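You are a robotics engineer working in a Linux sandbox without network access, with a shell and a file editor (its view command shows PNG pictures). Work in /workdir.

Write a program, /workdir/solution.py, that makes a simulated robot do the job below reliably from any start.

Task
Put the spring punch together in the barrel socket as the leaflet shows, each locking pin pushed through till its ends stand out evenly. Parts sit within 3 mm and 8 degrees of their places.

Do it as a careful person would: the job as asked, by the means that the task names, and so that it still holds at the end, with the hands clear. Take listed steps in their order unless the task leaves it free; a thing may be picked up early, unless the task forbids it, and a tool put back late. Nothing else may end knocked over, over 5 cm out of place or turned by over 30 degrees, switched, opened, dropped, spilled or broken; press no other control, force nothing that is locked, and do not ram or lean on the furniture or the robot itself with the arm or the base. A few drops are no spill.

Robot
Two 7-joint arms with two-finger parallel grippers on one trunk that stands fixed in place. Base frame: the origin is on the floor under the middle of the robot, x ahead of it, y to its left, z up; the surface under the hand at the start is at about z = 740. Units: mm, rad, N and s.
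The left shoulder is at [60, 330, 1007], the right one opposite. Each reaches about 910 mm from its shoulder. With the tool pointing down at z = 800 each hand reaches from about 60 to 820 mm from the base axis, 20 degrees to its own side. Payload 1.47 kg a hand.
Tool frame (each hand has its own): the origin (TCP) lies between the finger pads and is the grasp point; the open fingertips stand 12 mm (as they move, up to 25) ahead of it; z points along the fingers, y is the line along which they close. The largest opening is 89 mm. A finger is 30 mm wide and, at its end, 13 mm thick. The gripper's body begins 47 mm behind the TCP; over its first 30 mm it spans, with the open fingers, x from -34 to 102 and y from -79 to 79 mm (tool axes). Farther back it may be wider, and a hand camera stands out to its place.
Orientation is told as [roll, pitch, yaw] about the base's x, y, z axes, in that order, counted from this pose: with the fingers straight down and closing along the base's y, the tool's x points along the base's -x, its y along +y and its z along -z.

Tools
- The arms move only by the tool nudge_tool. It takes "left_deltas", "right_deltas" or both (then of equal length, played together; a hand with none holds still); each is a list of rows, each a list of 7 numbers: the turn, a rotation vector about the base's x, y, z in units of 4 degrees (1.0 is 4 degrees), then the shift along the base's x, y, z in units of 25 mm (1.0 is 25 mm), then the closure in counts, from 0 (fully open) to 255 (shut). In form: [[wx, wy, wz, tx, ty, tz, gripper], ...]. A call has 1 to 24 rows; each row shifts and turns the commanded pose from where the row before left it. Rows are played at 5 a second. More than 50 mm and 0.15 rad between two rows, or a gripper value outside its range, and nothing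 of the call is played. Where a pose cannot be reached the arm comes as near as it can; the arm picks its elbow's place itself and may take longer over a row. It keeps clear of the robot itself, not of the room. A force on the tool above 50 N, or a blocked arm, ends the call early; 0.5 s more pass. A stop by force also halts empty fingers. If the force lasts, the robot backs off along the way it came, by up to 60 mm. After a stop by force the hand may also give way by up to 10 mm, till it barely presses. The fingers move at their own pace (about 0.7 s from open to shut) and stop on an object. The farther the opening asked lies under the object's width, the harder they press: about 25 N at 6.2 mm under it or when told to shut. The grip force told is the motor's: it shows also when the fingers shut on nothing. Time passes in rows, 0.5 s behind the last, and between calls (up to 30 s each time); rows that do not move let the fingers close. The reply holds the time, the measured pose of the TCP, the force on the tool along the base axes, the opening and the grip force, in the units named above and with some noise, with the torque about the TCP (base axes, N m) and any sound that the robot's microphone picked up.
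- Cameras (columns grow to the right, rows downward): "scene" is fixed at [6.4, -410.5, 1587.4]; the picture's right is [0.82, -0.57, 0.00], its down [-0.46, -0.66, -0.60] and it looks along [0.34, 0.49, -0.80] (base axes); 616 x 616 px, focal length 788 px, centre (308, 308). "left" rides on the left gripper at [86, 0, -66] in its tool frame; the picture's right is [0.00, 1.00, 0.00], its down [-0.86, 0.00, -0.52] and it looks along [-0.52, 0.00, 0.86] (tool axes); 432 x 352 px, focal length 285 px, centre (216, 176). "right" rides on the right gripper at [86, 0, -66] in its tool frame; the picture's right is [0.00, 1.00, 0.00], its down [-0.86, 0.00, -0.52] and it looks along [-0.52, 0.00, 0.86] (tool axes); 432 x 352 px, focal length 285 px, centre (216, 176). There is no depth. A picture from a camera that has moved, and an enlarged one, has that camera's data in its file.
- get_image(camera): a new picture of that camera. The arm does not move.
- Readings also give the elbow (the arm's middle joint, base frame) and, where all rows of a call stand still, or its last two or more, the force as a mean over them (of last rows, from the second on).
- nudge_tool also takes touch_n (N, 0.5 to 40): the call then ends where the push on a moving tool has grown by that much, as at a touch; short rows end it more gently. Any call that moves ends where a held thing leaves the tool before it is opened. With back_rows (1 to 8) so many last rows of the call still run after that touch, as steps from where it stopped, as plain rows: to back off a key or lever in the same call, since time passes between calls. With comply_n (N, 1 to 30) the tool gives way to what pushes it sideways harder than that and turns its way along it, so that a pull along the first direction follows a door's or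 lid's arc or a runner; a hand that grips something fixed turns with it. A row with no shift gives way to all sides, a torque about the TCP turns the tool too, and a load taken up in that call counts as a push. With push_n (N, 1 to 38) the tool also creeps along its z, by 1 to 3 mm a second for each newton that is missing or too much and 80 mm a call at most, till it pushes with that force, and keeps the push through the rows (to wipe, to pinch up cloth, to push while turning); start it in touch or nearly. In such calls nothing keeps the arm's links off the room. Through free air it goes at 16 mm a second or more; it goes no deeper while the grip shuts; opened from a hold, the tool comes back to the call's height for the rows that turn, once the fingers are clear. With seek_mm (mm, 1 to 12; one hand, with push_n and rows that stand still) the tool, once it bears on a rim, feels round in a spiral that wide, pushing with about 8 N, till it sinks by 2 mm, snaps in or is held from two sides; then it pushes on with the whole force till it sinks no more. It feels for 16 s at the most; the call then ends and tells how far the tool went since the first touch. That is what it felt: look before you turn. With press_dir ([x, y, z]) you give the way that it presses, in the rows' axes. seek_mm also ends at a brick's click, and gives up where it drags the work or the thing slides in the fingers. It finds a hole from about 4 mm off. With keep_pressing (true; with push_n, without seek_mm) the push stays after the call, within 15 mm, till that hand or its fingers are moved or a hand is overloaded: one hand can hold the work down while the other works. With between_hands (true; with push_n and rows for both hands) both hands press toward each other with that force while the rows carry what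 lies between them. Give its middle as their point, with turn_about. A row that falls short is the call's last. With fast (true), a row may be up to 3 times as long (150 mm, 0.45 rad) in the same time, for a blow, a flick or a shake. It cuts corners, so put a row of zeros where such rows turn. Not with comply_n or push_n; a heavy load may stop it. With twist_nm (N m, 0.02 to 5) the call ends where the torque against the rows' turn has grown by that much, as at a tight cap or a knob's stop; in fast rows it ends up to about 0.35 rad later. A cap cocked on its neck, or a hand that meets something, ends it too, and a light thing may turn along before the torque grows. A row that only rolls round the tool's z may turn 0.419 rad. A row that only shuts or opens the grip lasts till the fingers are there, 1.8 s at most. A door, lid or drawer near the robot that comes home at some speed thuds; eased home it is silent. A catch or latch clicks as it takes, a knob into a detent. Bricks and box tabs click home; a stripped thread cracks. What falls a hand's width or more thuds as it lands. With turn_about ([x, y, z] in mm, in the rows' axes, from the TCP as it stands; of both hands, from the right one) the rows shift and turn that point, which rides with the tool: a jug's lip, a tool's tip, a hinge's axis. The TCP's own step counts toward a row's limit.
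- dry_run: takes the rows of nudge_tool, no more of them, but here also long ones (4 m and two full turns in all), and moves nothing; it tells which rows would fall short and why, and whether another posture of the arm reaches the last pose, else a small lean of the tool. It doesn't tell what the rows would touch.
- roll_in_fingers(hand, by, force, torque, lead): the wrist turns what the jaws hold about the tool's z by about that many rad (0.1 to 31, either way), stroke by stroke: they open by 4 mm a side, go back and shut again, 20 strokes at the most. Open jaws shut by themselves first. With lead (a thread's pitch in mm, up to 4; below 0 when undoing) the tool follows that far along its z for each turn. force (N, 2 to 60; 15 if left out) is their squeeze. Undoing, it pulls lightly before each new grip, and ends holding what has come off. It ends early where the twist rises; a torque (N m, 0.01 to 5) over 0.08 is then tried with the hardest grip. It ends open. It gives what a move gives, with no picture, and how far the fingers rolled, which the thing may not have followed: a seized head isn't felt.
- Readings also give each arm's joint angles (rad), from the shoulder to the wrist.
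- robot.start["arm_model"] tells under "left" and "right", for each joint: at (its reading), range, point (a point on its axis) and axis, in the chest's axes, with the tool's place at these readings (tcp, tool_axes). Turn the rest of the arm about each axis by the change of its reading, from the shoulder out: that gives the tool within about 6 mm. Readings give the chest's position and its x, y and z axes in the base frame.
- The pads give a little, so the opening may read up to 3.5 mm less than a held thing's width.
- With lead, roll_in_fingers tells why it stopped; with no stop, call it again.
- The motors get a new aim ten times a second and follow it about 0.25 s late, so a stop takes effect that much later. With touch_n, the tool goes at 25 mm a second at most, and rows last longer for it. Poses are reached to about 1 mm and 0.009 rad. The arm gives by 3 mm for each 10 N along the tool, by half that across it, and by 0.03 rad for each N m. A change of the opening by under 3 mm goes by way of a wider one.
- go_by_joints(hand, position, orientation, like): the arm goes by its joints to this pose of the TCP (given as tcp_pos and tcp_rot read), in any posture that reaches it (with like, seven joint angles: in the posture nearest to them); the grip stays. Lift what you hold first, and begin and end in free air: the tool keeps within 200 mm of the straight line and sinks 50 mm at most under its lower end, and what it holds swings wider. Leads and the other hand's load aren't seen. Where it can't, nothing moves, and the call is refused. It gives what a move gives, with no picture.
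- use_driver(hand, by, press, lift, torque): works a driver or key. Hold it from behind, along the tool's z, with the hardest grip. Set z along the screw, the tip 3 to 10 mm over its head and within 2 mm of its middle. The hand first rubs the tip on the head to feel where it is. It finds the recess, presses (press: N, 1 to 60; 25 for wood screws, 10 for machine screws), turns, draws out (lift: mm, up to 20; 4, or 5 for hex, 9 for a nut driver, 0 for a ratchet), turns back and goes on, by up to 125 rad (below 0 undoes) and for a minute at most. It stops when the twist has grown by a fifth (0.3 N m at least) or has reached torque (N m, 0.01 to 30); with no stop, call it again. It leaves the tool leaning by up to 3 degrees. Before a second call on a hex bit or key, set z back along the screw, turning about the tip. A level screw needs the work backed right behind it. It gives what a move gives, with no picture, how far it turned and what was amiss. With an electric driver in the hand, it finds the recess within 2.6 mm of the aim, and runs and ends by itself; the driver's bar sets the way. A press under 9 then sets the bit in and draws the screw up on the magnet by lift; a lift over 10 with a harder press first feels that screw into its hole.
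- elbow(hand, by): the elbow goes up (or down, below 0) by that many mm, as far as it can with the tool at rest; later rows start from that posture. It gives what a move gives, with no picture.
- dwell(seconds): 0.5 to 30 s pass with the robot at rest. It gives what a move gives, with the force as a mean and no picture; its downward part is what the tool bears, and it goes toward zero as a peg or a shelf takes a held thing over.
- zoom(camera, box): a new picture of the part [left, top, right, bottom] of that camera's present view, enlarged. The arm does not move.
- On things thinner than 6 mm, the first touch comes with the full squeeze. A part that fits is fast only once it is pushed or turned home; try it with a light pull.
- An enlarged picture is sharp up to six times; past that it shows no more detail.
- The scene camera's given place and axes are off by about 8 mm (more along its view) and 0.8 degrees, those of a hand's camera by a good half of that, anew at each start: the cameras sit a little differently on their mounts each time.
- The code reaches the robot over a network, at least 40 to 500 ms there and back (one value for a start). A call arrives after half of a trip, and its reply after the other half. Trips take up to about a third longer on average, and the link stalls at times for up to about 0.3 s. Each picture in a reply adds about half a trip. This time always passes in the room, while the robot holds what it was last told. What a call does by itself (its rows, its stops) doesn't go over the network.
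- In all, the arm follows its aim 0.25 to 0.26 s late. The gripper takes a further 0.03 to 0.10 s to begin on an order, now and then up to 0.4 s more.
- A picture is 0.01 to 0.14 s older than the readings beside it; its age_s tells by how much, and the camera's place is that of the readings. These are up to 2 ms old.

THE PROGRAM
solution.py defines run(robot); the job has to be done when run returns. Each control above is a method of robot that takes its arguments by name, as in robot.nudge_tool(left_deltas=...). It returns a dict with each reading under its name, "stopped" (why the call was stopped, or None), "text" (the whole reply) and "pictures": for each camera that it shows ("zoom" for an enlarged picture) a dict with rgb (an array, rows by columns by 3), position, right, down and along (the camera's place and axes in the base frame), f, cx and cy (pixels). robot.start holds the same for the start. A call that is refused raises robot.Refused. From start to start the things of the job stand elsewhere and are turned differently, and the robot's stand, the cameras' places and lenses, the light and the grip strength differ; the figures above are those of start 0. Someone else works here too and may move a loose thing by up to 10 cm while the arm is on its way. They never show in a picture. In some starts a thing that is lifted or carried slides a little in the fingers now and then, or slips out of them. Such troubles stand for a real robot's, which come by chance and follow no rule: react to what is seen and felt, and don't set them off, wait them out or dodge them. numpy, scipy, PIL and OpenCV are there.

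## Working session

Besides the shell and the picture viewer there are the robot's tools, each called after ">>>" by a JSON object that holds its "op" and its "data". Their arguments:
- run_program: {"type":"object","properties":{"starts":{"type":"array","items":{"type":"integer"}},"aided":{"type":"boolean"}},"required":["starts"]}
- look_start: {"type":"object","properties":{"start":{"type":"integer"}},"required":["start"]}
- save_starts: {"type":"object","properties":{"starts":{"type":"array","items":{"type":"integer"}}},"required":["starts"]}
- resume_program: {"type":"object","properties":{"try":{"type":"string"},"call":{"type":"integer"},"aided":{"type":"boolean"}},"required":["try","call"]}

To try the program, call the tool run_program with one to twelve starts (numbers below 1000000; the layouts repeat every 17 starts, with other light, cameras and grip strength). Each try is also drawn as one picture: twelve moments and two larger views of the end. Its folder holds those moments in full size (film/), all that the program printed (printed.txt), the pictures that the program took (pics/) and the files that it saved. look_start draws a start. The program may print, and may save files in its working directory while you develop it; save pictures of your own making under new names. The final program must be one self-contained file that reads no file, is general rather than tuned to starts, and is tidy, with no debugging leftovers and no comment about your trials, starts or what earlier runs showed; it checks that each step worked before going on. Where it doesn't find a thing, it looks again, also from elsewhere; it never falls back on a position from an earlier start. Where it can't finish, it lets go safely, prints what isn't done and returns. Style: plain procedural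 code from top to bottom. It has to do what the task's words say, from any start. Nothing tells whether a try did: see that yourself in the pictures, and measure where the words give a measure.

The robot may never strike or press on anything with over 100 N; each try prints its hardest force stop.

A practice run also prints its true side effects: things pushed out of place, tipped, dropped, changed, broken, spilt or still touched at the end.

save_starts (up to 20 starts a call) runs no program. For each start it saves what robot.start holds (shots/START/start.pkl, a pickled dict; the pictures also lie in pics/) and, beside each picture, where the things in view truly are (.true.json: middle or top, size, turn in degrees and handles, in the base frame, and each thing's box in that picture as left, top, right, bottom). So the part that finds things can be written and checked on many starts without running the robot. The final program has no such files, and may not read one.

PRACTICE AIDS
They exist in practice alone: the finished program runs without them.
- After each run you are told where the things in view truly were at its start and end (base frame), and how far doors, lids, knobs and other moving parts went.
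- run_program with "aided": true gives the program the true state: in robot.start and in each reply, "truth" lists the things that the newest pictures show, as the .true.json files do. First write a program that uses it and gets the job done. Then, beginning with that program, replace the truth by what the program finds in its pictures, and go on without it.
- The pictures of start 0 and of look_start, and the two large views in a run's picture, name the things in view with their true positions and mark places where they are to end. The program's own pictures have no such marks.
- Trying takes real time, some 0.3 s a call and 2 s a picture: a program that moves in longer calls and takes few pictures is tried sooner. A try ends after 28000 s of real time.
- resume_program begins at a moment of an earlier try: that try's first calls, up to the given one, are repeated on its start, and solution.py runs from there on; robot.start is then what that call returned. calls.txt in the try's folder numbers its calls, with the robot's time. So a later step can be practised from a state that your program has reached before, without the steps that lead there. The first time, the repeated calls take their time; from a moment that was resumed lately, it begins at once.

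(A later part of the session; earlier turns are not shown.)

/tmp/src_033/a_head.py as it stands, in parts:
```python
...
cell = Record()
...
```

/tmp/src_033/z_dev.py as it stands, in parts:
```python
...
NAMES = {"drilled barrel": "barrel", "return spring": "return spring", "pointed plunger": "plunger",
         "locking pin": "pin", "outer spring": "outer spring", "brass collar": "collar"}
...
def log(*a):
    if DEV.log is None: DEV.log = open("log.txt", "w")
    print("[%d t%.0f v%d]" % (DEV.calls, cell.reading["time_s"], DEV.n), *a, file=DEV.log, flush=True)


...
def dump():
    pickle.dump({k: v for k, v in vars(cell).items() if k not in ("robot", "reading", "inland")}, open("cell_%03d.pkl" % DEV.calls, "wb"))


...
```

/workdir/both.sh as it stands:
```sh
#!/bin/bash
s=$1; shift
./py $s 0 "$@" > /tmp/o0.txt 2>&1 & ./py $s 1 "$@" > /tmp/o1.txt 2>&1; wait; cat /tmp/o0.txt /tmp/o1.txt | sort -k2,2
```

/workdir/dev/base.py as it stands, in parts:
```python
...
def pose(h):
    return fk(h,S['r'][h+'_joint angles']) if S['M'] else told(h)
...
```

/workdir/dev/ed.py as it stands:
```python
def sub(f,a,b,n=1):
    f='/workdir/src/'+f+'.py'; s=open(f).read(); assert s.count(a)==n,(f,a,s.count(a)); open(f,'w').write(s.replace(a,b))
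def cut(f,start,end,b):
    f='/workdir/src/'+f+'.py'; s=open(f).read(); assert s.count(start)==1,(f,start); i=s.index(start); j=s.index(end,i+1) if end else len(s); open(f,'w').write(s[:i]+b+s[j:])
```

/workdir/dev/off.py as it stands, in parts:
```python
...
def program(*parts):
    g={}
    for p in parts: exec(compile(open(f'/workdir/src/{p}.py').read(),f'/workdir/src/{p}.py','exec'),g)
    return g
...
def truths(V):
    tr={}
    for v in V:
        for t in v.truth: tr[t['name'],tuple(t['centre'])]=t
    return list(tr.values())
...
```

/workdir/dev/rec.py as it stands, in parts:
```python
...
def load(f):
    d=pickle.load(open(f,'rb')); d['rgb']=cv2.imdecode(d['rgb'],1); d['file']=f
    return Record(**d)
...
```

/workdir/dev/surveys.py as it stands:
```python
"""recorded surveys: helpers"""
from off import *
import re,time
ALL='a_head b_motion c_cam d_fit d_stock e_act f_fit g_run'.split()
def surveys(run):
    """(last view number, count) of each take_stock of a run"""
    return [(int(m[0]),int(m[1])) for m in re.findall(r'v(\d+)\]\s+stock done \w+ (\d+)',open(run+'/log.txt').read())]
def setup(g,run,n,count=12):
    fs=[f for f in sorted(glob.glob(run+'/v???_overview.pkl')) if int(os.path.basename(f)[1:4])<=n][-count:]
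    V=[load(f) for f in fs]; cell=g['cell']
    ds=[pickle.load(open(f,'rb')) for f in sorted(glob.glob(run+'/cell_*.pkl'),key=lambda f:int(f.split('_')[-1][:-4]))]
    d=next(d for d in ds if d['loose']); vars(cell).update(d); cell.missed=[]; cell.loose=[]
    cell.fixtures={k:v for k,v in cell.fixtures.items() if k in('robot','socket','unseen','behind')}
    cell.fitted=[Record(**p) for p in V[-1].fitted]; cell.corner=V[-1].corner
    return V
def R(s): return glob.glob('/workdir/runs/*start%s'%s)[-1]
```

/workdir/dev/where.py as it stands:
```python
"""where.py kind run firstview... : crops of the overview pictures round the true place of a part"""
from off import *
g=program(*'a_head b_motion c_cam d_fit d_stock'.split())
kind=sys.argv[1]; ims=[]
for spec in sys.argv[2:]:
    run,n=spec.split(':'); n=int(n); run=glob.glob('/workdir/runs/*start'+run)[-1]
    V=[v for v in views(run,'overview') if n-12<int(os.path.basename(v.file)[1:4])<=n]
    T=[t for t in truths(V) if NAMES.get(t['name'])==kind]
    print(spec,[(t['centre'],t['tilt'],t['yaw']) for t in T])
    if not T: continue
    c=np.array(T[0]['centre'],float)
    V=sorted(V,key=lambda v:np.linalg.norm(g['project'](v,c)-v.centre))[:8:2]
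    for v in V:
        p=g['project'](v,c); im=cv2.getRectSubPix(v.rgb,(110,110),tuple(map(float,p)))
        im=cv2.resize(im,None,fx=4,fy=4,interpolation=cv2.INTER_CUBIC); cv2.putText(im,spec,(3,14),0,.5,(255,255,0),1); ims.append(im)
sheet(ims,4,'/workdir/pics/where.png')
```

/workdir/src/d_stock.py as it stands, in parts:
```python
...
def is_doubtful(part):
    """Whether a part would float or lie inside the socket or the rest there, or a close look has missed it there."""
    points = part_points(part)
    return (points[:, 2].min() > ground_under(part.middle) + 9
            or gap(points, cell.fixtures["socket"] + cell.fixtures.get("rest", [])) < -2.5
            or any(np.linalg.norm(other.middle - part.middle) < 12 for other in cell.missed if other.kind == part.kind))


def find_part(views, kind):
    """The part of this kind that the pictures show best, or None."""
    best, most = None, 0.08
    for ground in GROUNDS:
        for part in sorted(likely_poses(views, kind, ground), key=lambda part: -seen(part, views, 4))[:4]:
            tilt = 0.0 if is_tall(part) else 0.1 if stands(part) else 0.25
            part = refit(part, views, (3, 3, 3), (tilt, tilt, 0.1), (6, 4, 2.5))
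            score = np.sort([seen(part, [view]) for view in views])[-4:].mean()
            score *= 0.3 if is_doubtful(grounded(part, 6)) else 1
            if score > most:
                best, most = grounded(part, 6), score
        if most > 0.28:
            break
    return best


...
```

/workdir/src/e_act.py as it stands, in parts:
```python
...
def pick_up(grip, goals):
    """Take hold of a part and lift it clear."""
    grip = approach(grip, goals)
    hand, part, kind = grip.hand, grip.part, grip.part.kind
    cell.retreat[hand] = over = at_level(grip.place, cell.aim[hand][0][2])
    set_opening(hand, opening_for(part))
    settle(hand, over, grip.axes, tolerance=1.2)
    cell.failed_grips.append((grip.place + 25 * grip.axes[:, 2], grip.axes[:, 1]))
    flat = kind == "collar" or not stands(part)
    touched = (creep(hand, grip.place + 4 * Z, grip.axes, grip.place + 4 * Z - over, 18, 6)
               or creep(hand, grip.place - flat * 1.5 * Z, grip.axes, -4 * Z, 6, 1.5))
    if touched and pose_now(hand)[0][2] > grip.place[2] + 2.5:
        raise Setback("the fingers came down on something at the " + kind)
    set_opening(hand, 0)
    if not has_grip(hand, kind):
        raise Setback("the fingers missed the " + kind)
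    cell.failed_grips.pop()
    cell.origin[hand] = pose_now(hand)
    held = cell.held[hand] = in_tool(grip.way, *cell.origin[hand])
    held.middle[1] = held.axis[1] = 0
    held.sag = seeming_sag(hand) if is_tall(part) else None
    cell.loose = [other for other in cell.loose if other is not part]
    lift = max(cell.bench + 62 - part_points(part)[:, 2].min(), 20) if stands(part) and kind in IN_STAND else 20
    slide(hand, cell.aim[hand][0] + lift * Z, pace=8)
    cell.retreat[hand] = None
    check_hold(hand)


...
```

```bash
cd /workdir && ./py - <<'E'
from ed import *
sub('e_act','    if touched and pose_now','    if (touched or flat) and pose_now')
E
cat > dev/lys.py <<'E'
from surveys import *
out=[]
for run in sorted(glob.glob('/workdir/runs/0[23]*')):
    if not os.path.exists(run+'/log.txt') or int(os.path.basename(run)[:3])<21: continue
    last={}
    for n,c in surveys(run):
        if c!=12: continue
        fs=[f for f in sorted(glob.glob(run+'/v???_overview.pkl')) if int(os.path.basename(f)[1:4])<=n][-12:]
        if not fs: continue
        T={}
        for f in fs:
            for t in pickle.load(open(f,'rb'))['truth']:
                if 'spring' in t['name'] and 45<t['tilt']<135: T[t['name']]=(tuple(t['centre']),t['tilt'])
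        for k,v in T.items():
            if last.get(k,(0,0))[0]!=v or last[k][1]<2:
                last[k]=(v,last[k][1]+1 if k in last and last[k][0]==v else 1); out.append((os.path.basename(run),n,k,v)); print(out[-1])
pickle.dump(out,open('/workdir/dev/lys.pkl','wb'))
E
./py dev/lys.py
```

```text
('023_start170', 57, 'return spring', ((324.0, 160.0, 754.0), 115))
('023_start170', 73, 'return spring', ((324.0, 160.0, 754.0), 115))
('023_start173', 56, 'return spring', ((375.0, 39.0, 761.0), 90))
('023_start173', 82, 'outer spring', ((196.0, -199.0, 752.0), 90))
('023_start173', 123, 'outer spring', ((196.0, -199.0, 752.0), 90))
('023_start174', 55, 'return spring', ((390.0, 105.0, 745.0), 90))
('023_start174', 71, 'return spring', ((390.0, 105.0, 745.0), 90))
('023_start175', 81, 'return spring', ((341.0, 109.0, 745.0), 90))
('023_start175', 97, 'return spring', ((341.0, 109.0, 745.0), 90))
('023_start177', 80, 'return spring', ((303.0, 126.0, 745.0), 90))
('023_start177', 96, 'return spring', ((303.0, 126.0, 745.0), 90))
('023_start178', 55, 'return spring', ((390.0, 108.0, 761.0), 90))
('023_start178', 71, 'return spring', ((390.0, 108.0, 761.0), 90))
('023_start179', 57, 'return spring', ((363.0, 47.0, 761.0), 90))
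('023_start179', 73, 'return spring', ((363.0, 47.0, 761.0), 90))
('023_start180', 55, 'return spring', ((392.0, 68.0, 761.0), 90))
('023_start180', 71, 'return spring', ((392.0, 68.0, 761.0), 90))
('023_start184', 136, 'outer spring', ((-193.0, 90.0, 12.0), 90))
('023_start184', 163, 'outer spring', ((-193.0, 90.0, 12.0), 90))
('025_start189', 66, 'return spring', ((421.0, 117.0, 761.0), 90))
('025_start190', 86, 'outer spring', ((382.0, -157.0, 752.0), 90))
('025_start190', 135, 'outer spring', ((382.0, -157.0, 752.0), 90))
('025_start190', 256, 'outer spring', ((375.0, -188.0, 752.0), 90))
('025_start192', 65, 'return spring', ((389.0, 105.0, 754.0), 114))
('025_start199', 105, 'outer spring', ((216.0, 43.0, 752.0), 90))
('025_start201', 219, 'outer spring', ((237.0, 743.0, 12.0), 90))
('025_start201', 246, 'outer spring', ((237.0, 743.0, 12.0), 90))
('025_start202', 60, 'return spring', ((396.0, 89.0, 761.0), 90))
('029_start189', 15, 'return spring', ((424.0, 61.0, 754.0), 113))
('029_start189', 41, 'return spring', ((424.0, 61.0, 754.0), 113))
('029_start189', 94, 'return spring', ((433.0, 69.0, 753.0), 111))
('029_start189', 121, 'return spring', ((433.0, 69.0, 753.0), 111))
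('033_start221', 57, 'return spring', ((393.0, 162.0, 761.0), 90))
('033_start221', 74, 'return spring', ((394.0, 158.0, 761.0), 90))
('033_start221', 90, 'return spring', ((394.0, 158.0, 761.0), 90))
('033_start221', 107, 'return spring', ((395.0, 155.0, 761.0), 90))
('033_start221', 123, 'return spring', ((395.0, 155.0, 761.0), 90))
('033_start221', 166, 'outer spring', ((408.0, -59.0, 752.0), 90))
('033_start222', 110, 'outer spring', ((444.0, 15.0, 752.0), 90))
('033_start223', 65, 'return spring', ((382.0, -85.0, 745.0), 90))
('033_start223', 107, 'outer spring', ((431.0, -89.0, 752.0), 90))
('033_start223', 134, 'outer spring', ((431.0, -89.0, 752.0), 90))
('033_start224', 55, 'return spring', ((405.0, 62.0, 761.0), 90))
('033_start224', 120, 'outer spring', ((482.0, -91.0, 752.0), 90))
('033_start224', 150, 'outer spring', ((454.0, 105.0, 752.0), 90))
('033_start225', 77, 'return spring', ((260.0, 144.0, 761.0), 90))
('033_start225', 94, 'return spring', ((258.0, 143.0, 761.0), 90))
('033_start226', 86, 'return spring', ((435.0, 95.0, 761.0), 90))
('033_start227', 65, 'return spring', ((303.0, 108.0, 745.0), 90))
('033_start230', 86, 'return spring', ((253.0, -85.0, 745.0), 90))
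('033_start230', 103, 'return spring', ((252.0, -85.0, 745.0), 90))
('033_start230', 150, 'outer spring', ((398.0, -16.0, 752.0), 90))
('033_start235', 72, 'return spring', ((689.0, 193.0, 761.0), 90))
('033_start236', 73, 'return spring', ((418.0, 83.0, 755.0), 117))
('033_start236', 89, 'return spring', ((418.0, 83.0, 755.0), 117))
('033_start236', 169, 'outer spring', ((501.0, -158.0, 752.0), 90))
('033_start236', 199, 'outer spring', ((512.0, -301.0, 752.0), 90))
('033_start236', 217, 'outer spring', ((512.0, -301.0, 752.0), 90))
```

```bash
cd /workdir && ./py dev/where.py "outer spring" 223:107 190:86 173:82 236:169 && cp pics/where.png pics/w1.png && ./py dev/where.py "outer spring" 221:166 222:110 224:120 230:150
```

```text
223:107 [([431.0, -89.0, 752.0], 90, -62.0)]
190:86 [([382.0, -157.0, 752.0], 90, -11.0)]
173:82 [([196.0, -199.0, 752.0], 90, 177.0)]
236:169 [([501.0, -158.0, 752.0], 90, 0.0)]
221:166 [([408.0, -59.0, 752.0], 90, 134.0)]
222:110 [([444.0, 15.0, 752.0], 90, 119.0)]
224:120 [([482.0, -91.0, 752.0], 90, 15.0)]
230:150 [([398.0, -16.0, 752.0], 90, 148.0)]
```

View /workdir/pics/w1.png

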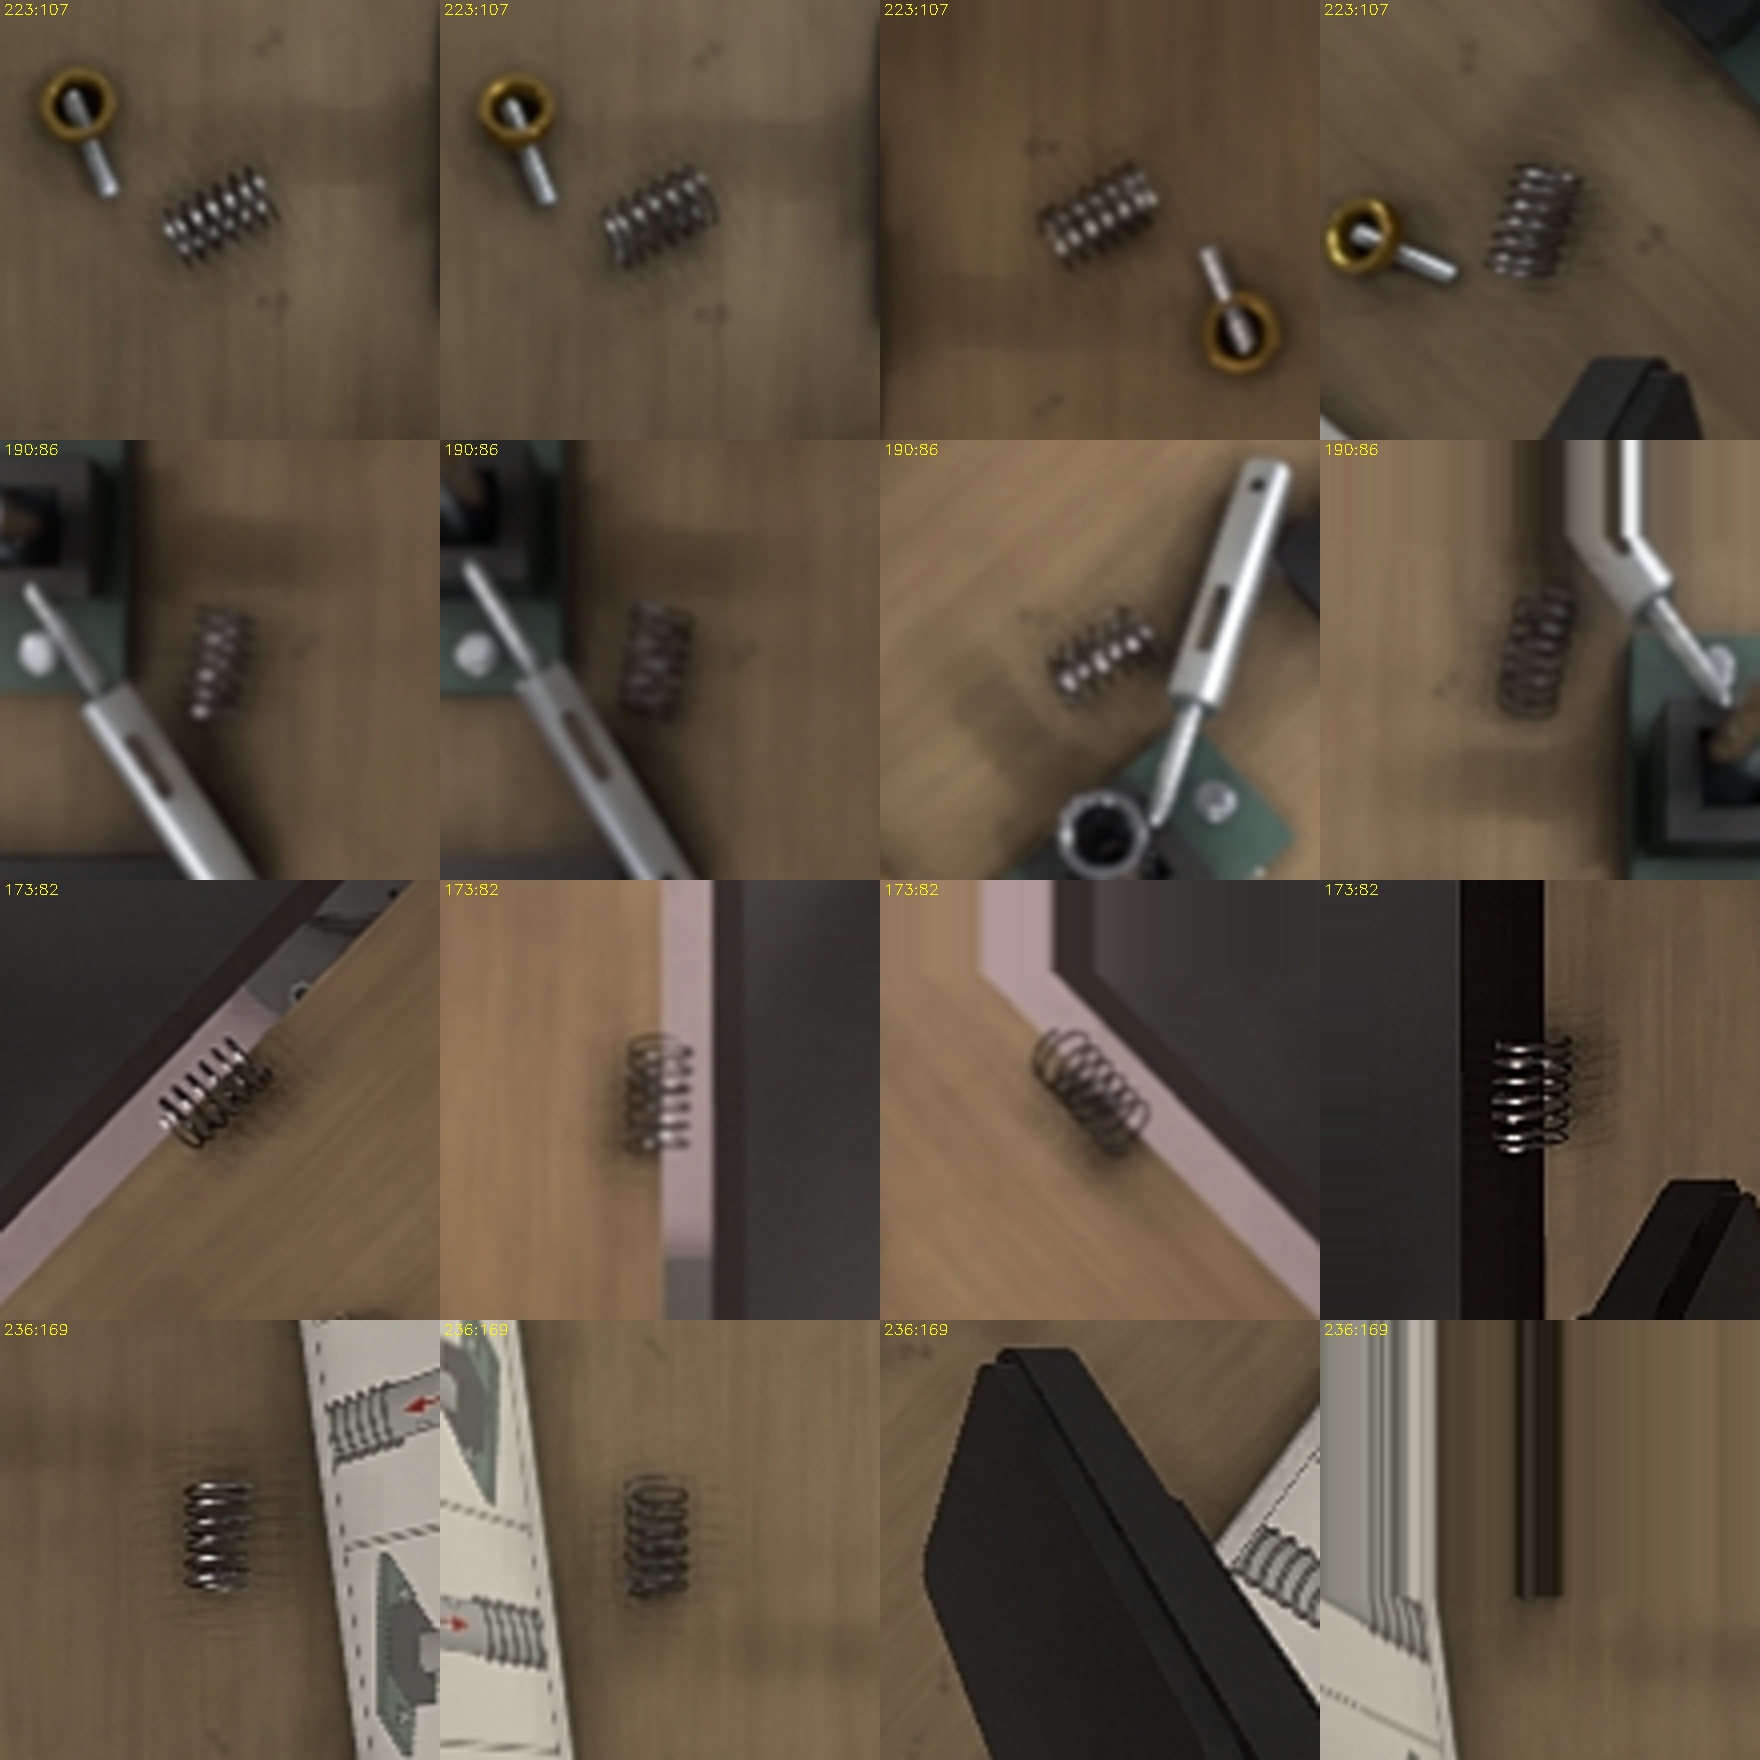

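```bash
cd /workdir && cat > dev/wire.py <<'E'
from surveys import *
C=[c for c in pickle.load(open('/workdir/dev/lys.pkl','rb')) if c[3][0][2]>700]
seen_=set(); L=[]
for c in C:
    key=(c[0],c[2],tuple(np.round(np.array(c[3][0])/15)))
    if key in seen_ and c[2]!='outer spring': continue
    seen_.add(key); L.append(c)
VAR={'A':lambda l,b:b-1.2*l,'B':lambda l,b:b-1.2*np.minimum(l,0),'C':lambda l,b:2*b-1.0*np.minimum(l,0.1),'D':lambda l,b:np.maximum(b-1.2*l,2*b),'E':lambda l,b:2*b-0.7*l,'F':lambda l,b:2.5*b}
k=int(sys.argv[1]); names=sys.argv[2]; which=sys.argv[3] if len(sys.argv)>3 else 'spring'
for run,n,kind,(centre,tilt) in [c for c in L if which in c[2]][k::2]:
    g=program(*ALL); cell=g['cell']; V=setup(g,'/workdir/runs/'+run,n); tr=truths(V)
    inner=g['find_part']; like=g['likeness']; out=[]
    class Done(Exception): pass
    def fp(V,kd):
        if kd!=kind:
            c=[t for t in tr if NAMES.get(t['name'])==kd and not any(np.linalg.norm(p.middle-t['centre'])<5 for p in cell.loose+cell.fitted)]
            if not c: return None
            t=c[0]; yaw,tl=np.radians([t['yaw'],t['tilt']])
            return g['new_part'](kd,np.array(t['centre'],float),g['heading'](yaw) if kd=='pin' else g['heading'](yaw-np.pi/2)*np.sin(tl)+g['Z']*np.cos(tl))
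        for nm in names:
            g['likeness']=lambda t,s,f=VAR[nm]: f(t[...,0],t[...,1]) if s=='wire' else like(t,s)
            p=inner(V,kd)
            if p is None: out.append(nm+' !NONE   '); continue
            e=np.linalg.norm(p.middle-centre); sc=np.sort([g['seen'](p,[v]) for v in V])[-4:].mean()
            out.append('%s %s%3.0f/%.2f'%(nm,'!' if e>8 else ' ',e,sc))
        raise Done
    g['find_part']=fp
    try: g['take_stock'](V)
    except Done: pass
    print(kind[:3],run[4:]+':%-3d'%n,' | '.join(out),centre,flush=True)
E
T=1500 ./both.sh dev/wire.py ABCDEF outer
```

```text
Still running in the background as job /tmp/bash_jobs.1000/9e2477697113 (pid 2797).
```

```bash
cat /tmp/bash_jobs.1000/9e2477697113/stdout /tmp/bash_jobs.1000/9e2477697113/stderr
```

```text
out start173:123 A    2/0.20 | B    2/0.18 | C    2/0.12 | D    2/0.16 | E !NONE    | F !166/0.09 (196.0, -199.0, 752.0)
out start173:82  A    2/0.20 | B    3/0.18 | C    3/0.13 | D    3/0.16 | E    2/0.10 | F !NONE    (196.0, -199.0, 752.0)
out start190:135 A    1/0.23 | B    0/0.22 | C    0/0.21 | D    0/0.22 | E    0/0.16 | F !NONE    (382.0, -157.0, 752.0)
out start190:256 A    1/0.24 | B    1/0.24 | C    1/0.22 | D    0/0.24 | E    1/0.16 | F !  8/0.06 (375.0, -188.0, 752.0)
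out start190:86  A    1/0.08 | B !NONE    | C    1/0.08 | D !NONE    | E    1/0.08 | F ! 75/0.13 (382.0, -157.0, 752.0)
out start199:105 A    2/0.15 | B    2/0.15 | C    2/0.14 | D    3/0.15 | E !153/0.14 | F ! 10/0.09 (216.0, 43.0, 752.0)
out start221:166 A    1/0.29 | B    1/0.29 | C    1/0.26 | D    1/0.29 | E    1/0.19 | F !144/0.10 (408.0, -59.0, 752.0)
out start222:110 A    1/0.23 | B    1/0.23 | C    1/0.23 | D    0/0.22 | E    1/0.17 | F !NONE    (444.0, 15.0, 752.0)
out start223:107 A    0/0.24 | B    0/0.24 | C    0/0.25 | D    0/0.27 | E    1/0.19 | F ! 15/0.10 (431.0, -89.0, 752.0)
out start223:134 A    0/0.21 | B    1/0.21 | C    1/0.23 | D    0/0.24 | E    0/0.18 | F !  9/0.08 (431.0, -89.0, 752.0)
out start224:120 A    3/0.09 | B    3/0.09 | C    2/0.09 | D    3/0.09 | E    2/0.08 | F !NONE    (482.0, -91.0, 752.0)
out start224:150 A    2/0.29 | B    2/0.30 | C    2/0.22 | D    3/0.30 | E    2/0.15 | F ! 11/0.07 (454.0, 105.0, 752.0)
out start230:150 A    1/0.12 | B    6/0.12 | C !113/0.15 | D    6/0.12 | E    4/0.12 | F !NONE    (398.0, -16.0, 752.0)
out start236:169 A    0/0.30 | B    1/0.30 | C    1/0.26 | D    1/0.30 | E    2/0.18 | F ! 17/0.11 (501.0, -158.0, 752.0)
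out start236:199 A    1/0.36 | B    1/0.36 | C    1/0.28 | D    1/0.36 | E    2/0.17 | F    3/0.08 (512.0, -301.0, 752.0)
out start236:217 A    1/0.27 | B    1/0.27 | C    1/0.23 | D    1/0.28 | E    1/0.15 | F ! 15/0.10 (512.0, -301.0, 752.0)
```

```bash
cd /workdir && ./py - <<'E'
from ed import *
sub('d_stock','''    """Whether a part would float or lie inside the socket or the rest there, or a close look has missed it there."""''',
'''    """Whether a part would float or lie inside the socket or the rest, or a close look has missed it in this pose."""''')
sub('d_stock','''            or any(np.linalg.norm(other.middle - part.middle) < 12 for other in cell.missed if other.kind == part.kind))''',
'''            or any(np.linalg.norm(other.middle - part.middle) < 12 and abs(other.axis @ part.axis) > 0.9
                   for other in cell.missed if other.kind == part.kind))''')
sub('d_stock','''    """The part of this kind that the pictures show best, or None."""
    best, most = None, 0.08''','''    """The part of this kind that the pictures show best, or None; after setbacks, a fainter trace will do."""
    best, most = None, 0.08 if cell.attempt < 2 else 0.05''')
E
for s in 221 225 230; do echo "=== $s"; grep -v "   stock \|touch short" runs/033_start$s/log.txt | awk '/DROP return|DROP plunger|DROP barrel/{p=1} p' | head -48 | cut -c1-210; done
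```

```text
=== 221
[219 t328 v44]    DROP return spring [375.1 161.3 882.2]
[220 t330 v44] SETBACK dropped on purpose: return spring | play < travel < go_before < fit_upright < do_step
[223 t335 v44] == do_step return spring again cpu 101
[227 t340 v45]    bore light -0.65
[227 t340 v45]   in place False return spring at [316.8 -10.  778. ] err [ -76.2 -172.    17. ] tilt 0/90 0.63 [0.63] off axis [0. 0. 0.]
[279 t431 v60]    examine return spring at [393.  161.7 761. ] err [-0.  -0.3  0. ] tilt 90/90 yaw err -179.7 0.42
[293 t453 v61]    last look left return spring at [394.3 159.5 761. ] err [0.3 1.5 0. ] tilt 90/90 yaw err -177.4 0.45
[293 t453 v61] SETBACK no way to take the return spring | pick_up < take < fit_upright < do_step
[296 t460 v61] == do_step return spring again cpu 140
[300 t465 v62]    bore light -0.70
[300 t465 v62]   in place False return spring at [316.8 -10.  778. ] err [ -77.2 -168.    17. ] tilt 0/90 0.42 [0.42] off axis [0. 0. 0.]
[352 t558 v77]    examine return spring at [394.5 158.5 761. ] err [0.5 0.5 0. ] tilt 90/90 yaw err 178.9 0.44
[355 t565 v77] SETBACK no clear way for the right hand | travel < pick_up < take < fit_upright < do_step
[358 t571 v77] == do_step return spring again cpu 193
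[363 t578 v78]    bore light -0.67
[363 t578 v78]   in place False return spring at [316.8 -10.  778. ] err [ -77.2 -168.    17. ] tilt 0/90 0.44 [0.44] off axis [0. 0. 0.]
[414 t666 v93]    examine return spring at [393.8 159.1 761. ] err [-0.2  1.1  0. ] tilt 90/90 yaw err 179.5 0.49
[424 t682 v94]    last look left return spring at [394.8 156.4 761. ] err [-0.2  1.4  0. ] tilt 90/90 yaw err -177.7 0.43
[424 t682 v94] SETBACK no way to take the return spring | pick_up < take < fit_upright < do_step
[427 t689 v94] == do_step return spring again cpu 237
[431 t695 v95]    bore light -0.66
[431 t695 v95]   in place False return spring at [316.8 -10.  778. ] err [ -78.2 -165.    17. ] tilt 0/90 0.49 [0.49] off axis [0. 0. 0.]
[483 t787 v110]    examine return spring at [394.5 156.8 761. ] err [-0.5  1.8  0. ] tilt 90/90 yaw err -179.5 0.47
[486 t793 v110] SETBACK no clear way for the right hand | travel < pick_up < take < fit_upright < do_step
[489 t799 v110] == do_step return spring again cpu 289
[494 t806 v111]    bore light -0.66
[494 t806 v111]   in place False return spring at [316.8 -10.  778. ] err [ -78.2 -165.    17. ] tilt 0/90 0.47 [0.47] off axis [0. 0. 0.]
[545 t895 v126]    examine return spring at [394.3 155.2 761. ] err [-0.7  0.2  0. ] tilt 90/90 yaw err -179.3 0.31
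[555 t910 v127]    last look left return spring at [394.7 155.4 761. ] err [-0.3  0.4  0. ] tilt 90/90 yaw err -179.0 0.47
[565 t921 v127]    picked left return spring [-0.8  0.  32.7] [-40.2   0.  -40.9] yaw -3 w 9.5
[581 t947 v127]    lower_in True [316.4  -9.8 859. ] [316.1  -9.4 839.8]
[587 t958 v128]    bore light -1.41
[587 t958 v128]   in place True return spring at [316.8 -10.  778. ] err [0.8 1.  0. ] tilt 0/0 0.31 [0.31] off axis [0. 0. 0.]
[587 t958 v128] == do_step plunger  cpu 347
[596 t969 v131]    examine plunger at [372.8  99.1 816. ] err [-0.2  0.1  0. ] tilt 0/0 bore err 1.2 0.8
[605 t980 v132]    last look left plunger at [372.6  98.8 816. ] err [-0.4 -0.2  0. ] tilt 0/0 bore err 1.2 0.85
[618 t993 v133]    sag -1.0 plunger at [372.6  98.9 816. ] err [-0.4 -0.1 -0. ] tilt 0/0 bore err 1.2
[621 t996 v134]    sag 0.0 plunger at [372.8  99.5 872.4] err [-0.2  0.5 -0.6] tilt 0/0 bore err 1.2
[621 t996 v134]    picked left plunger [ 0.9  0.  58.4] [ -0.2   0.  -57.3] yaw 90 w 18.4
[629 t1004 v135]    sag -1.0 plunger at [316.9  -9.4 929.9] err [-0.1 -0.4 -0.1] tilt 0/0 bore err 1.2
[648 t1026 v135]    lower_in True [316.4  -9.8 861. ] [315.9 -10.6 827.8]
[660 t1041 v138]   in place True plunger at [316.  -10.5 828. ] err [-1.   0.5  0. ] tilt 0/0 bore err 1.1 0.76 [0.01] off axis [-0.4 -0.7  0. ]
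[660 t1041 v138] == do_step pin  cpu 350
[669 t1055 v141]    examine pin at [ 240.5 -180.5  743. ] err [-0.5 -0.5  0. ] tilt 90/0 yaw err 0.7 0.59
[678 t1068 v144]    examine pin at [ 237.4 -118.2  743. ] err [-0.6 -1.2  0. ] tilt 90/0 yaw err -0.3 0.69
[687 t1080 v145]    last look left pin at [ 236.4 -119.   743. ] err [-1.6 -2.   0. ] tilt 90/0 yaw err -0.5 0.57
[693 t1087 v145]    picked left pin [27.4  0.  22.7] [57.3  0.   0. ] yaw 157 w 6.1
[731 t1143 v147]   in place True pin at [316.5  -9.2 822. ] err [-0.5 -0.2  0. ] tilt 90/56 yaw err 0.0 0.69 [0.57] off axis [-0.   0.6  0. ]
=== 225
[291 t557 v64]    DROP return spring [294.2  94.1 934.8]
[292 t560 v64] SETBACK dropped on purpose: return spring | play < travel < go_before < fit_upright < do_step
[295 t566 v64] == do_step return spring again cpu 203
[299 t573 v65]    bore light -0.71
[299 t573 v65]   in place False return spring at [317.1  -9.8 778. ] err [  57.1 -153.8   17. ] tilt 0/90 0.59 [0.59] off axis [0. 0. 0.]
[351 t678 v80]    examine return spring at [259.6 144.8 761. ] err [-0.4  0.8  0. ] tilt 90/90 yaw err -176.8 0.71
[360 t695 v81]    last look right return spring at [260.5 143.5 761. ] err [0.5 0.5 0. ] tilt 90/90 yaw err -179.1 0.58
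[368 t707 v81]    picked right return spring [ 2.9  0.  32.5] [-47.4   0.  -32.1] yaw -169 w 9.1
[368 t707 v81] SETBACK the right hand cannot get to its goal | go_before < fit_upright < do_step
[376 t729 v81]    set down return spring [259.2 142.8 761. ]
[378 t736 v81] == do_step return spring again cpu 274
[383 t743 v82]    bore light -0.67
[383 t743 v82]   in place False return spring at [317.1  -9.8 778. ] err [  59.1 -152.8   17. ] tilt 0/90 0.71 [0.71] off axis [0. 0. 0.]
[434 t848 v97]    examine return spring at [257.8 142.5 761. ] err [-0.2 -0.5  0. ] tilt 90/90 yaw err -179.7 0.58
[443 t864 v98]    last look right return spring at [258.8 140.7 761. ] err [0.8 0.7 0. ] tilt 90/90 yaw err 178.4 0.47
[451 t875 v98]    picked right return spring [ 1.2  0.  30.8] [-47.6   0.  -31.9] yaw -169 w 9.3
[470 t905 v98]    lower_in True [317.   -9.8 859. ] [316.6  -9.6 842.8]
[476 t916 v99]    bore light -1.80
[476 t916 v99]   in place True return spring at [317.1  -9.8 778. ] err [0.1 0.2 0. ] tilt 0/0 0.58 [0.58] off axis [0. 0. 0.]
[476 t916 v99] == do_step plunger  cpu 329
[485 t933 v102]    examine plunger at [291.  89. 816.] err [-0. -0.  0.] tilt 0/0 bore err -0.8 0.6
[495 t951 v103]    last look left plunger at [291.3  89.1 816. ] err [0.3 0.1 0. ] tilt 0/0 bore err -0.8 0.83
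[506 t965 v104]    sag -2.0 plunger at [292.1  89.9 815.9] err [ 0.1  0.9 -0.1] tilt 1/0 bore err -0.8
[509 t969 v105]    sag -1.0 plunger at [292.8  90.2 871.2] err [-0.2  1.2 -0.8] tilt 1/0 bore err -0.9
[509 t969 v105]    picked left plunger [-0.7  0.  59.8] [  0.4   0.  -57.3] yaw 105 w 18.2
[515 t977 v106]    sag -1.0 plunger at [316.   -9.  929.5] err [-1.  -0.  -0.5] tilt 1/0 bore err -0.9
[534 t1006 v106]    lower_in True [317.   -9.8 861. ] [316.  -10.7 828.4]
[546 t1024 v109]   in place True plunger at [317.2 -10.  828. ] err [0.2 1.  0. ] tilt 0/0 bore err 1.8 0.54 [0.01] off axis [ 0.2 -0.2  0. ]
[546 t1024 v109] == do_step pin  cpu 332
[555 t1041 v112]    examine pin at [ 224.5 -162.4  743. ] err [ 0.5 -0.4  0. ] tilt 90/124 yaw err 0.5 0.69
[567 t1066 v115]    examine pin at [ 280.9 -279.6  743. ] err [0.9 0.4 0. ] tilt 90/0 yaw err 0.7 0.65
[577 t1087 v116]    last look left pin at [ 225.2 -162.8  743. ] err [ 1.2 -0.8  0. ] tilt 90/124 yaw err 0.8 0.66
[585 t1098 v116]    picked left pin [27.1  0.  22.1] [57.3  0.   0. ] yaw -28 w 6.1
[637 t1179 v118]   in place True pin at [317.  -10.7 822. ] err [ 0.  -0.7  0. ] tilt 90/169 yaw err 0.3 0.65 [0.62] off axis [ 0.  -0.9  0. ]
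[637 t1179 v118] == do_step outer spring  cpu 336
[646 t1196 v121]    examine outer spring at [461. 262. 759.] err [ 0. -0.  0.] tilt 0/0 0.56
[655 t1209 v122]    last look left outer spring at [460.3 262.  759. ] err [-0.7 -0.   0. ] tilt 0/0 0.61
[663 t1221 v122]    picked left outer spring [-0.5  0.  13.7] [  0.3   0.  -57.3] yaw 150 w 23.8
[664 t1221 v122]    NOTE heard: thud
[664 t1225 v122]    DROP outer spring [424.1 192.7 942.6]
[665 t1227 v122] SETBACK dropped on purpose: outer spring | play < travel < go_before < fit_upright < do_step
[668 t1234 v122] == do_step outer spring again cpu 338
[678 t1250 v125]   in place False outer spring at [317.1  -9.8 854. ] err [-136.9 -232.8   95. ] tilt 0/0 0.0 [0.0] off axis [0. 0. 0.]
[736 t1374 v140]    examine outer spring at [454.  222.6 759. ] err [ 0.  -0.4  0. ] tilt 0/0 0.49
[745 t1392 v141]    last look left outer spring at [453.7 222.  759. ] err [-0.3 -1.   0. ] tilt 0/0 0.45
[749 t1397 v142]    last look left outer spring at [453.4 222.5 759. ] err [-0.6 -0.5  0. ] tilt 0/0 0.46
[766 t1420 v142]    picked left outer spring [ 0.6  0.  13.7] [ -0.3   0.  -57.3] yaw -90 w 24.0
[780 t1445 v142]    lower_in True [317.2 -10.  917. ] [317.9  -9.8 853. ]
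=== 230
[133 t250 v35]    DROP barrel [269.6 125.9 887.9]
[134 t252 v35] SETBACK dropped on purpose: barrel | play < travel < go_before < fit_upright < do_step
[137 t260 v35] == do_step barrel again cpu 123
[148 t275 v38]   in place False barrel at [ 317.4 -110.1  792.5] err [ -22.6 -330.1   39.5] tilt 0/90 0.0 [0.0] off axis [0. 0. 0.]
[199 t370 v53]    examine barrel at [340.9 220.  752.5] err [ 0.9  0.  -0.5] tilt 90/90 yaw err 1.6 0.34
[199 t370 v53]    examine barrel at [340.9 220.  752.5] err [ 0.9  0.  -0.5] tilt 90/90 yaw err 1.6 0.34
[209 t387 v54]    last look left barrel at [341.3 220.5 752.5] err [ 1.3  0.5 -0.5] tilt 90/90 yaw err 0.7 0.4
[220 t401 v54]    picked left barrel [ 0.6  0.  12.5] [-57.3   0.    0.1] yaw 46 w 23.9
[229 t433 v54]    set down barrel [426.9 -50.8 752.5]
[239 t448 v57]    examine barrel at [426.8 -49.9 752.5] err [-0.2 -0.9  0.5] tilt 90/90 yaw err 0.2 0.32
[249 t467 v58]    last look right barrel at [426.7 -50.1 752.5] err [-0.3 -1.1  0.5] tilt 90/90 yaw err 0.6 0.55
[260 t480 v58]    picked right barrel [-3.1  0.  21.7] [-39.8   0.  -41.2] yaw -90 w 24.1
[269 t498 v58]    set down barrel [459.1 -49.5 782.5]
[279 t514 v61]    examine barrel at [457.8 -49.  782.5] err [-0.2 -0.   0.5] tilt 0/0 bore err -0.4 0.74
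[289 t532 v62]    last look left barrel at [459.1 -48.1 782.5] err [1.1 0.9 0.5] tilt 0/0 bore err -0.4 0.72
[300 t544 v63]    sag -1.0 barrel at [458.8 -47.9 782.7] err [ 0.8  0.1 -0.3] tilt 0/0 bore err -0.4
[303 t547 v64]    sag 0.0 barrel at [458.7 -47.  802. ] err [ 0.7  1.  -0. ] tilt 0/0 bore err -0.5
[303 t547 v64]    picked left barrel [ 0.2  0.  32.6] [ -0.1   0.  -57.3] yaw 45 w 24.8
[307 t552 v65]    sag -1.0 barrel at [ 317.1 -108.8  836.9] err [ 0.1  1.2 -0.1] tilt 0/0 bore err -0.2
[318 t566 v65]    lower_in True [ 317.4 -110.1  812.5] [ 317.4 -110.3  792.1]
[330 t583 v68]   in place True barrel at [ 317.1 -109.7  792.5] err [0.1 0.3 0.5] tilt 0/0 bore err 0.0 0.92 [0.0] off axis [-0.1  0.2  0. ]
[333 t587 v69]    bore light -0.48
[333 t587 v69] == do_step return spring  cpu 185
[344 t614 v72]    examine return spring at [341.3  41.1 768. ] err [0.3 0.1 0. ] tilt 0/0 0.61
[353 t628 v73]    last look left return spring at [341.9  41.2 768. ] err [0.9 0.2 0. ] tilt 0/0 0.58
[362 t640 v73]    picked left return spring [-6.1  0.  32.9] [ 30.1   0.  -48.8] yaw 60 w 9.6
[363 t640 v73]    NOTE heard: thud
[363 t643 v73]    DROP return spring [323.8 -59.6 932.2]
[364 t646 v73] SETBACK dropped on purpose: return spring | play < travel < go_before < fit_upright < do_step
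[367 t652 v73] == do_step return spring again cpu 189
[371 t657 v74]    bore light -0.56
[371 t657 v74]   in place False return spring at [ 317.3 -109.9  778. ] err [ 64.3 -24.9  33. ] tilt 0/90 0.61 [0.61] off axis [0. 0. 0.]
[425 t759 v89]    examine return spring at [253.  -84.3 745. ] err [0.  0.7 0. ] tilt 90/90 yaw err 179.4 0.66
[425 t759 v89]    examine return spring at [253.  -84.3 745. ] err [0.  0.7 0. ] tilt 90/90 yaw err 179.4 0.66
[435 t783 v90]    last look left return spring at [253.3 -85.8 745. ] err [ 0.3 -0.8  0. ] tilt 90/90 yaw err 178.7 0.64
[441 t793 v90]    picked left return spring [-10.3   0.   21.6] [-51.6   0.  -24.9] yaw -121 w 9.0
[441 t793 v90] SETBACK no free spot for the return spring | put_down < move_aside < take < fit_upright < do_step
[449 t835 v90]    set down return spring [252.3 -84.8 745. ]
[451 t843 v90] == do_step return spring again cpu 374
[455 t849 v91]    bore light -0.61
[455 t849 v91]   in place False return spring at [ 317.3 -109.9  778. ] err [ 65.3 -24.9  33. ] tilt 0/90 0.66 [0.66] off axis [0. 0. 0.]
[509 t952 v106]    examine return spring at [252.7 -84.8 745. ] err [0.7 0.2 0. ] tilt 90/90 yaw err 178.9 0.67
[509 t952 v106]    examine return spring at [252.7 -84.8 745. ] err [0.7 0.2 0. ] tilt 90/90 yaw err 178.9 0.67
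[518 t969 v107]    last look right return spring at [253.4 -84.5 745. ] err [1.4 0.5 0. ] tilt 90/90 yaw err 178.6 0.7
[529 t983 v107]    picked right return spring [28.   0.  20.7] [57.3  0.   0.3] yaw -123 w 8.9
[537 t998 v107]    set down return spring [457.7 -49.2 745. ]
[547 t1011 v110]    examine return spring at [457.2 -48.7 745. ] err [1.2 0.3 0. ] tilt 90/90 yaw err 178.8 0.55
[557 t1032 v111]    last look left return spring at [455.4 -48.9 745. ] err [-0.6  0.1  0. ] tilt 90/90 yaw err 178.3 0.4
```

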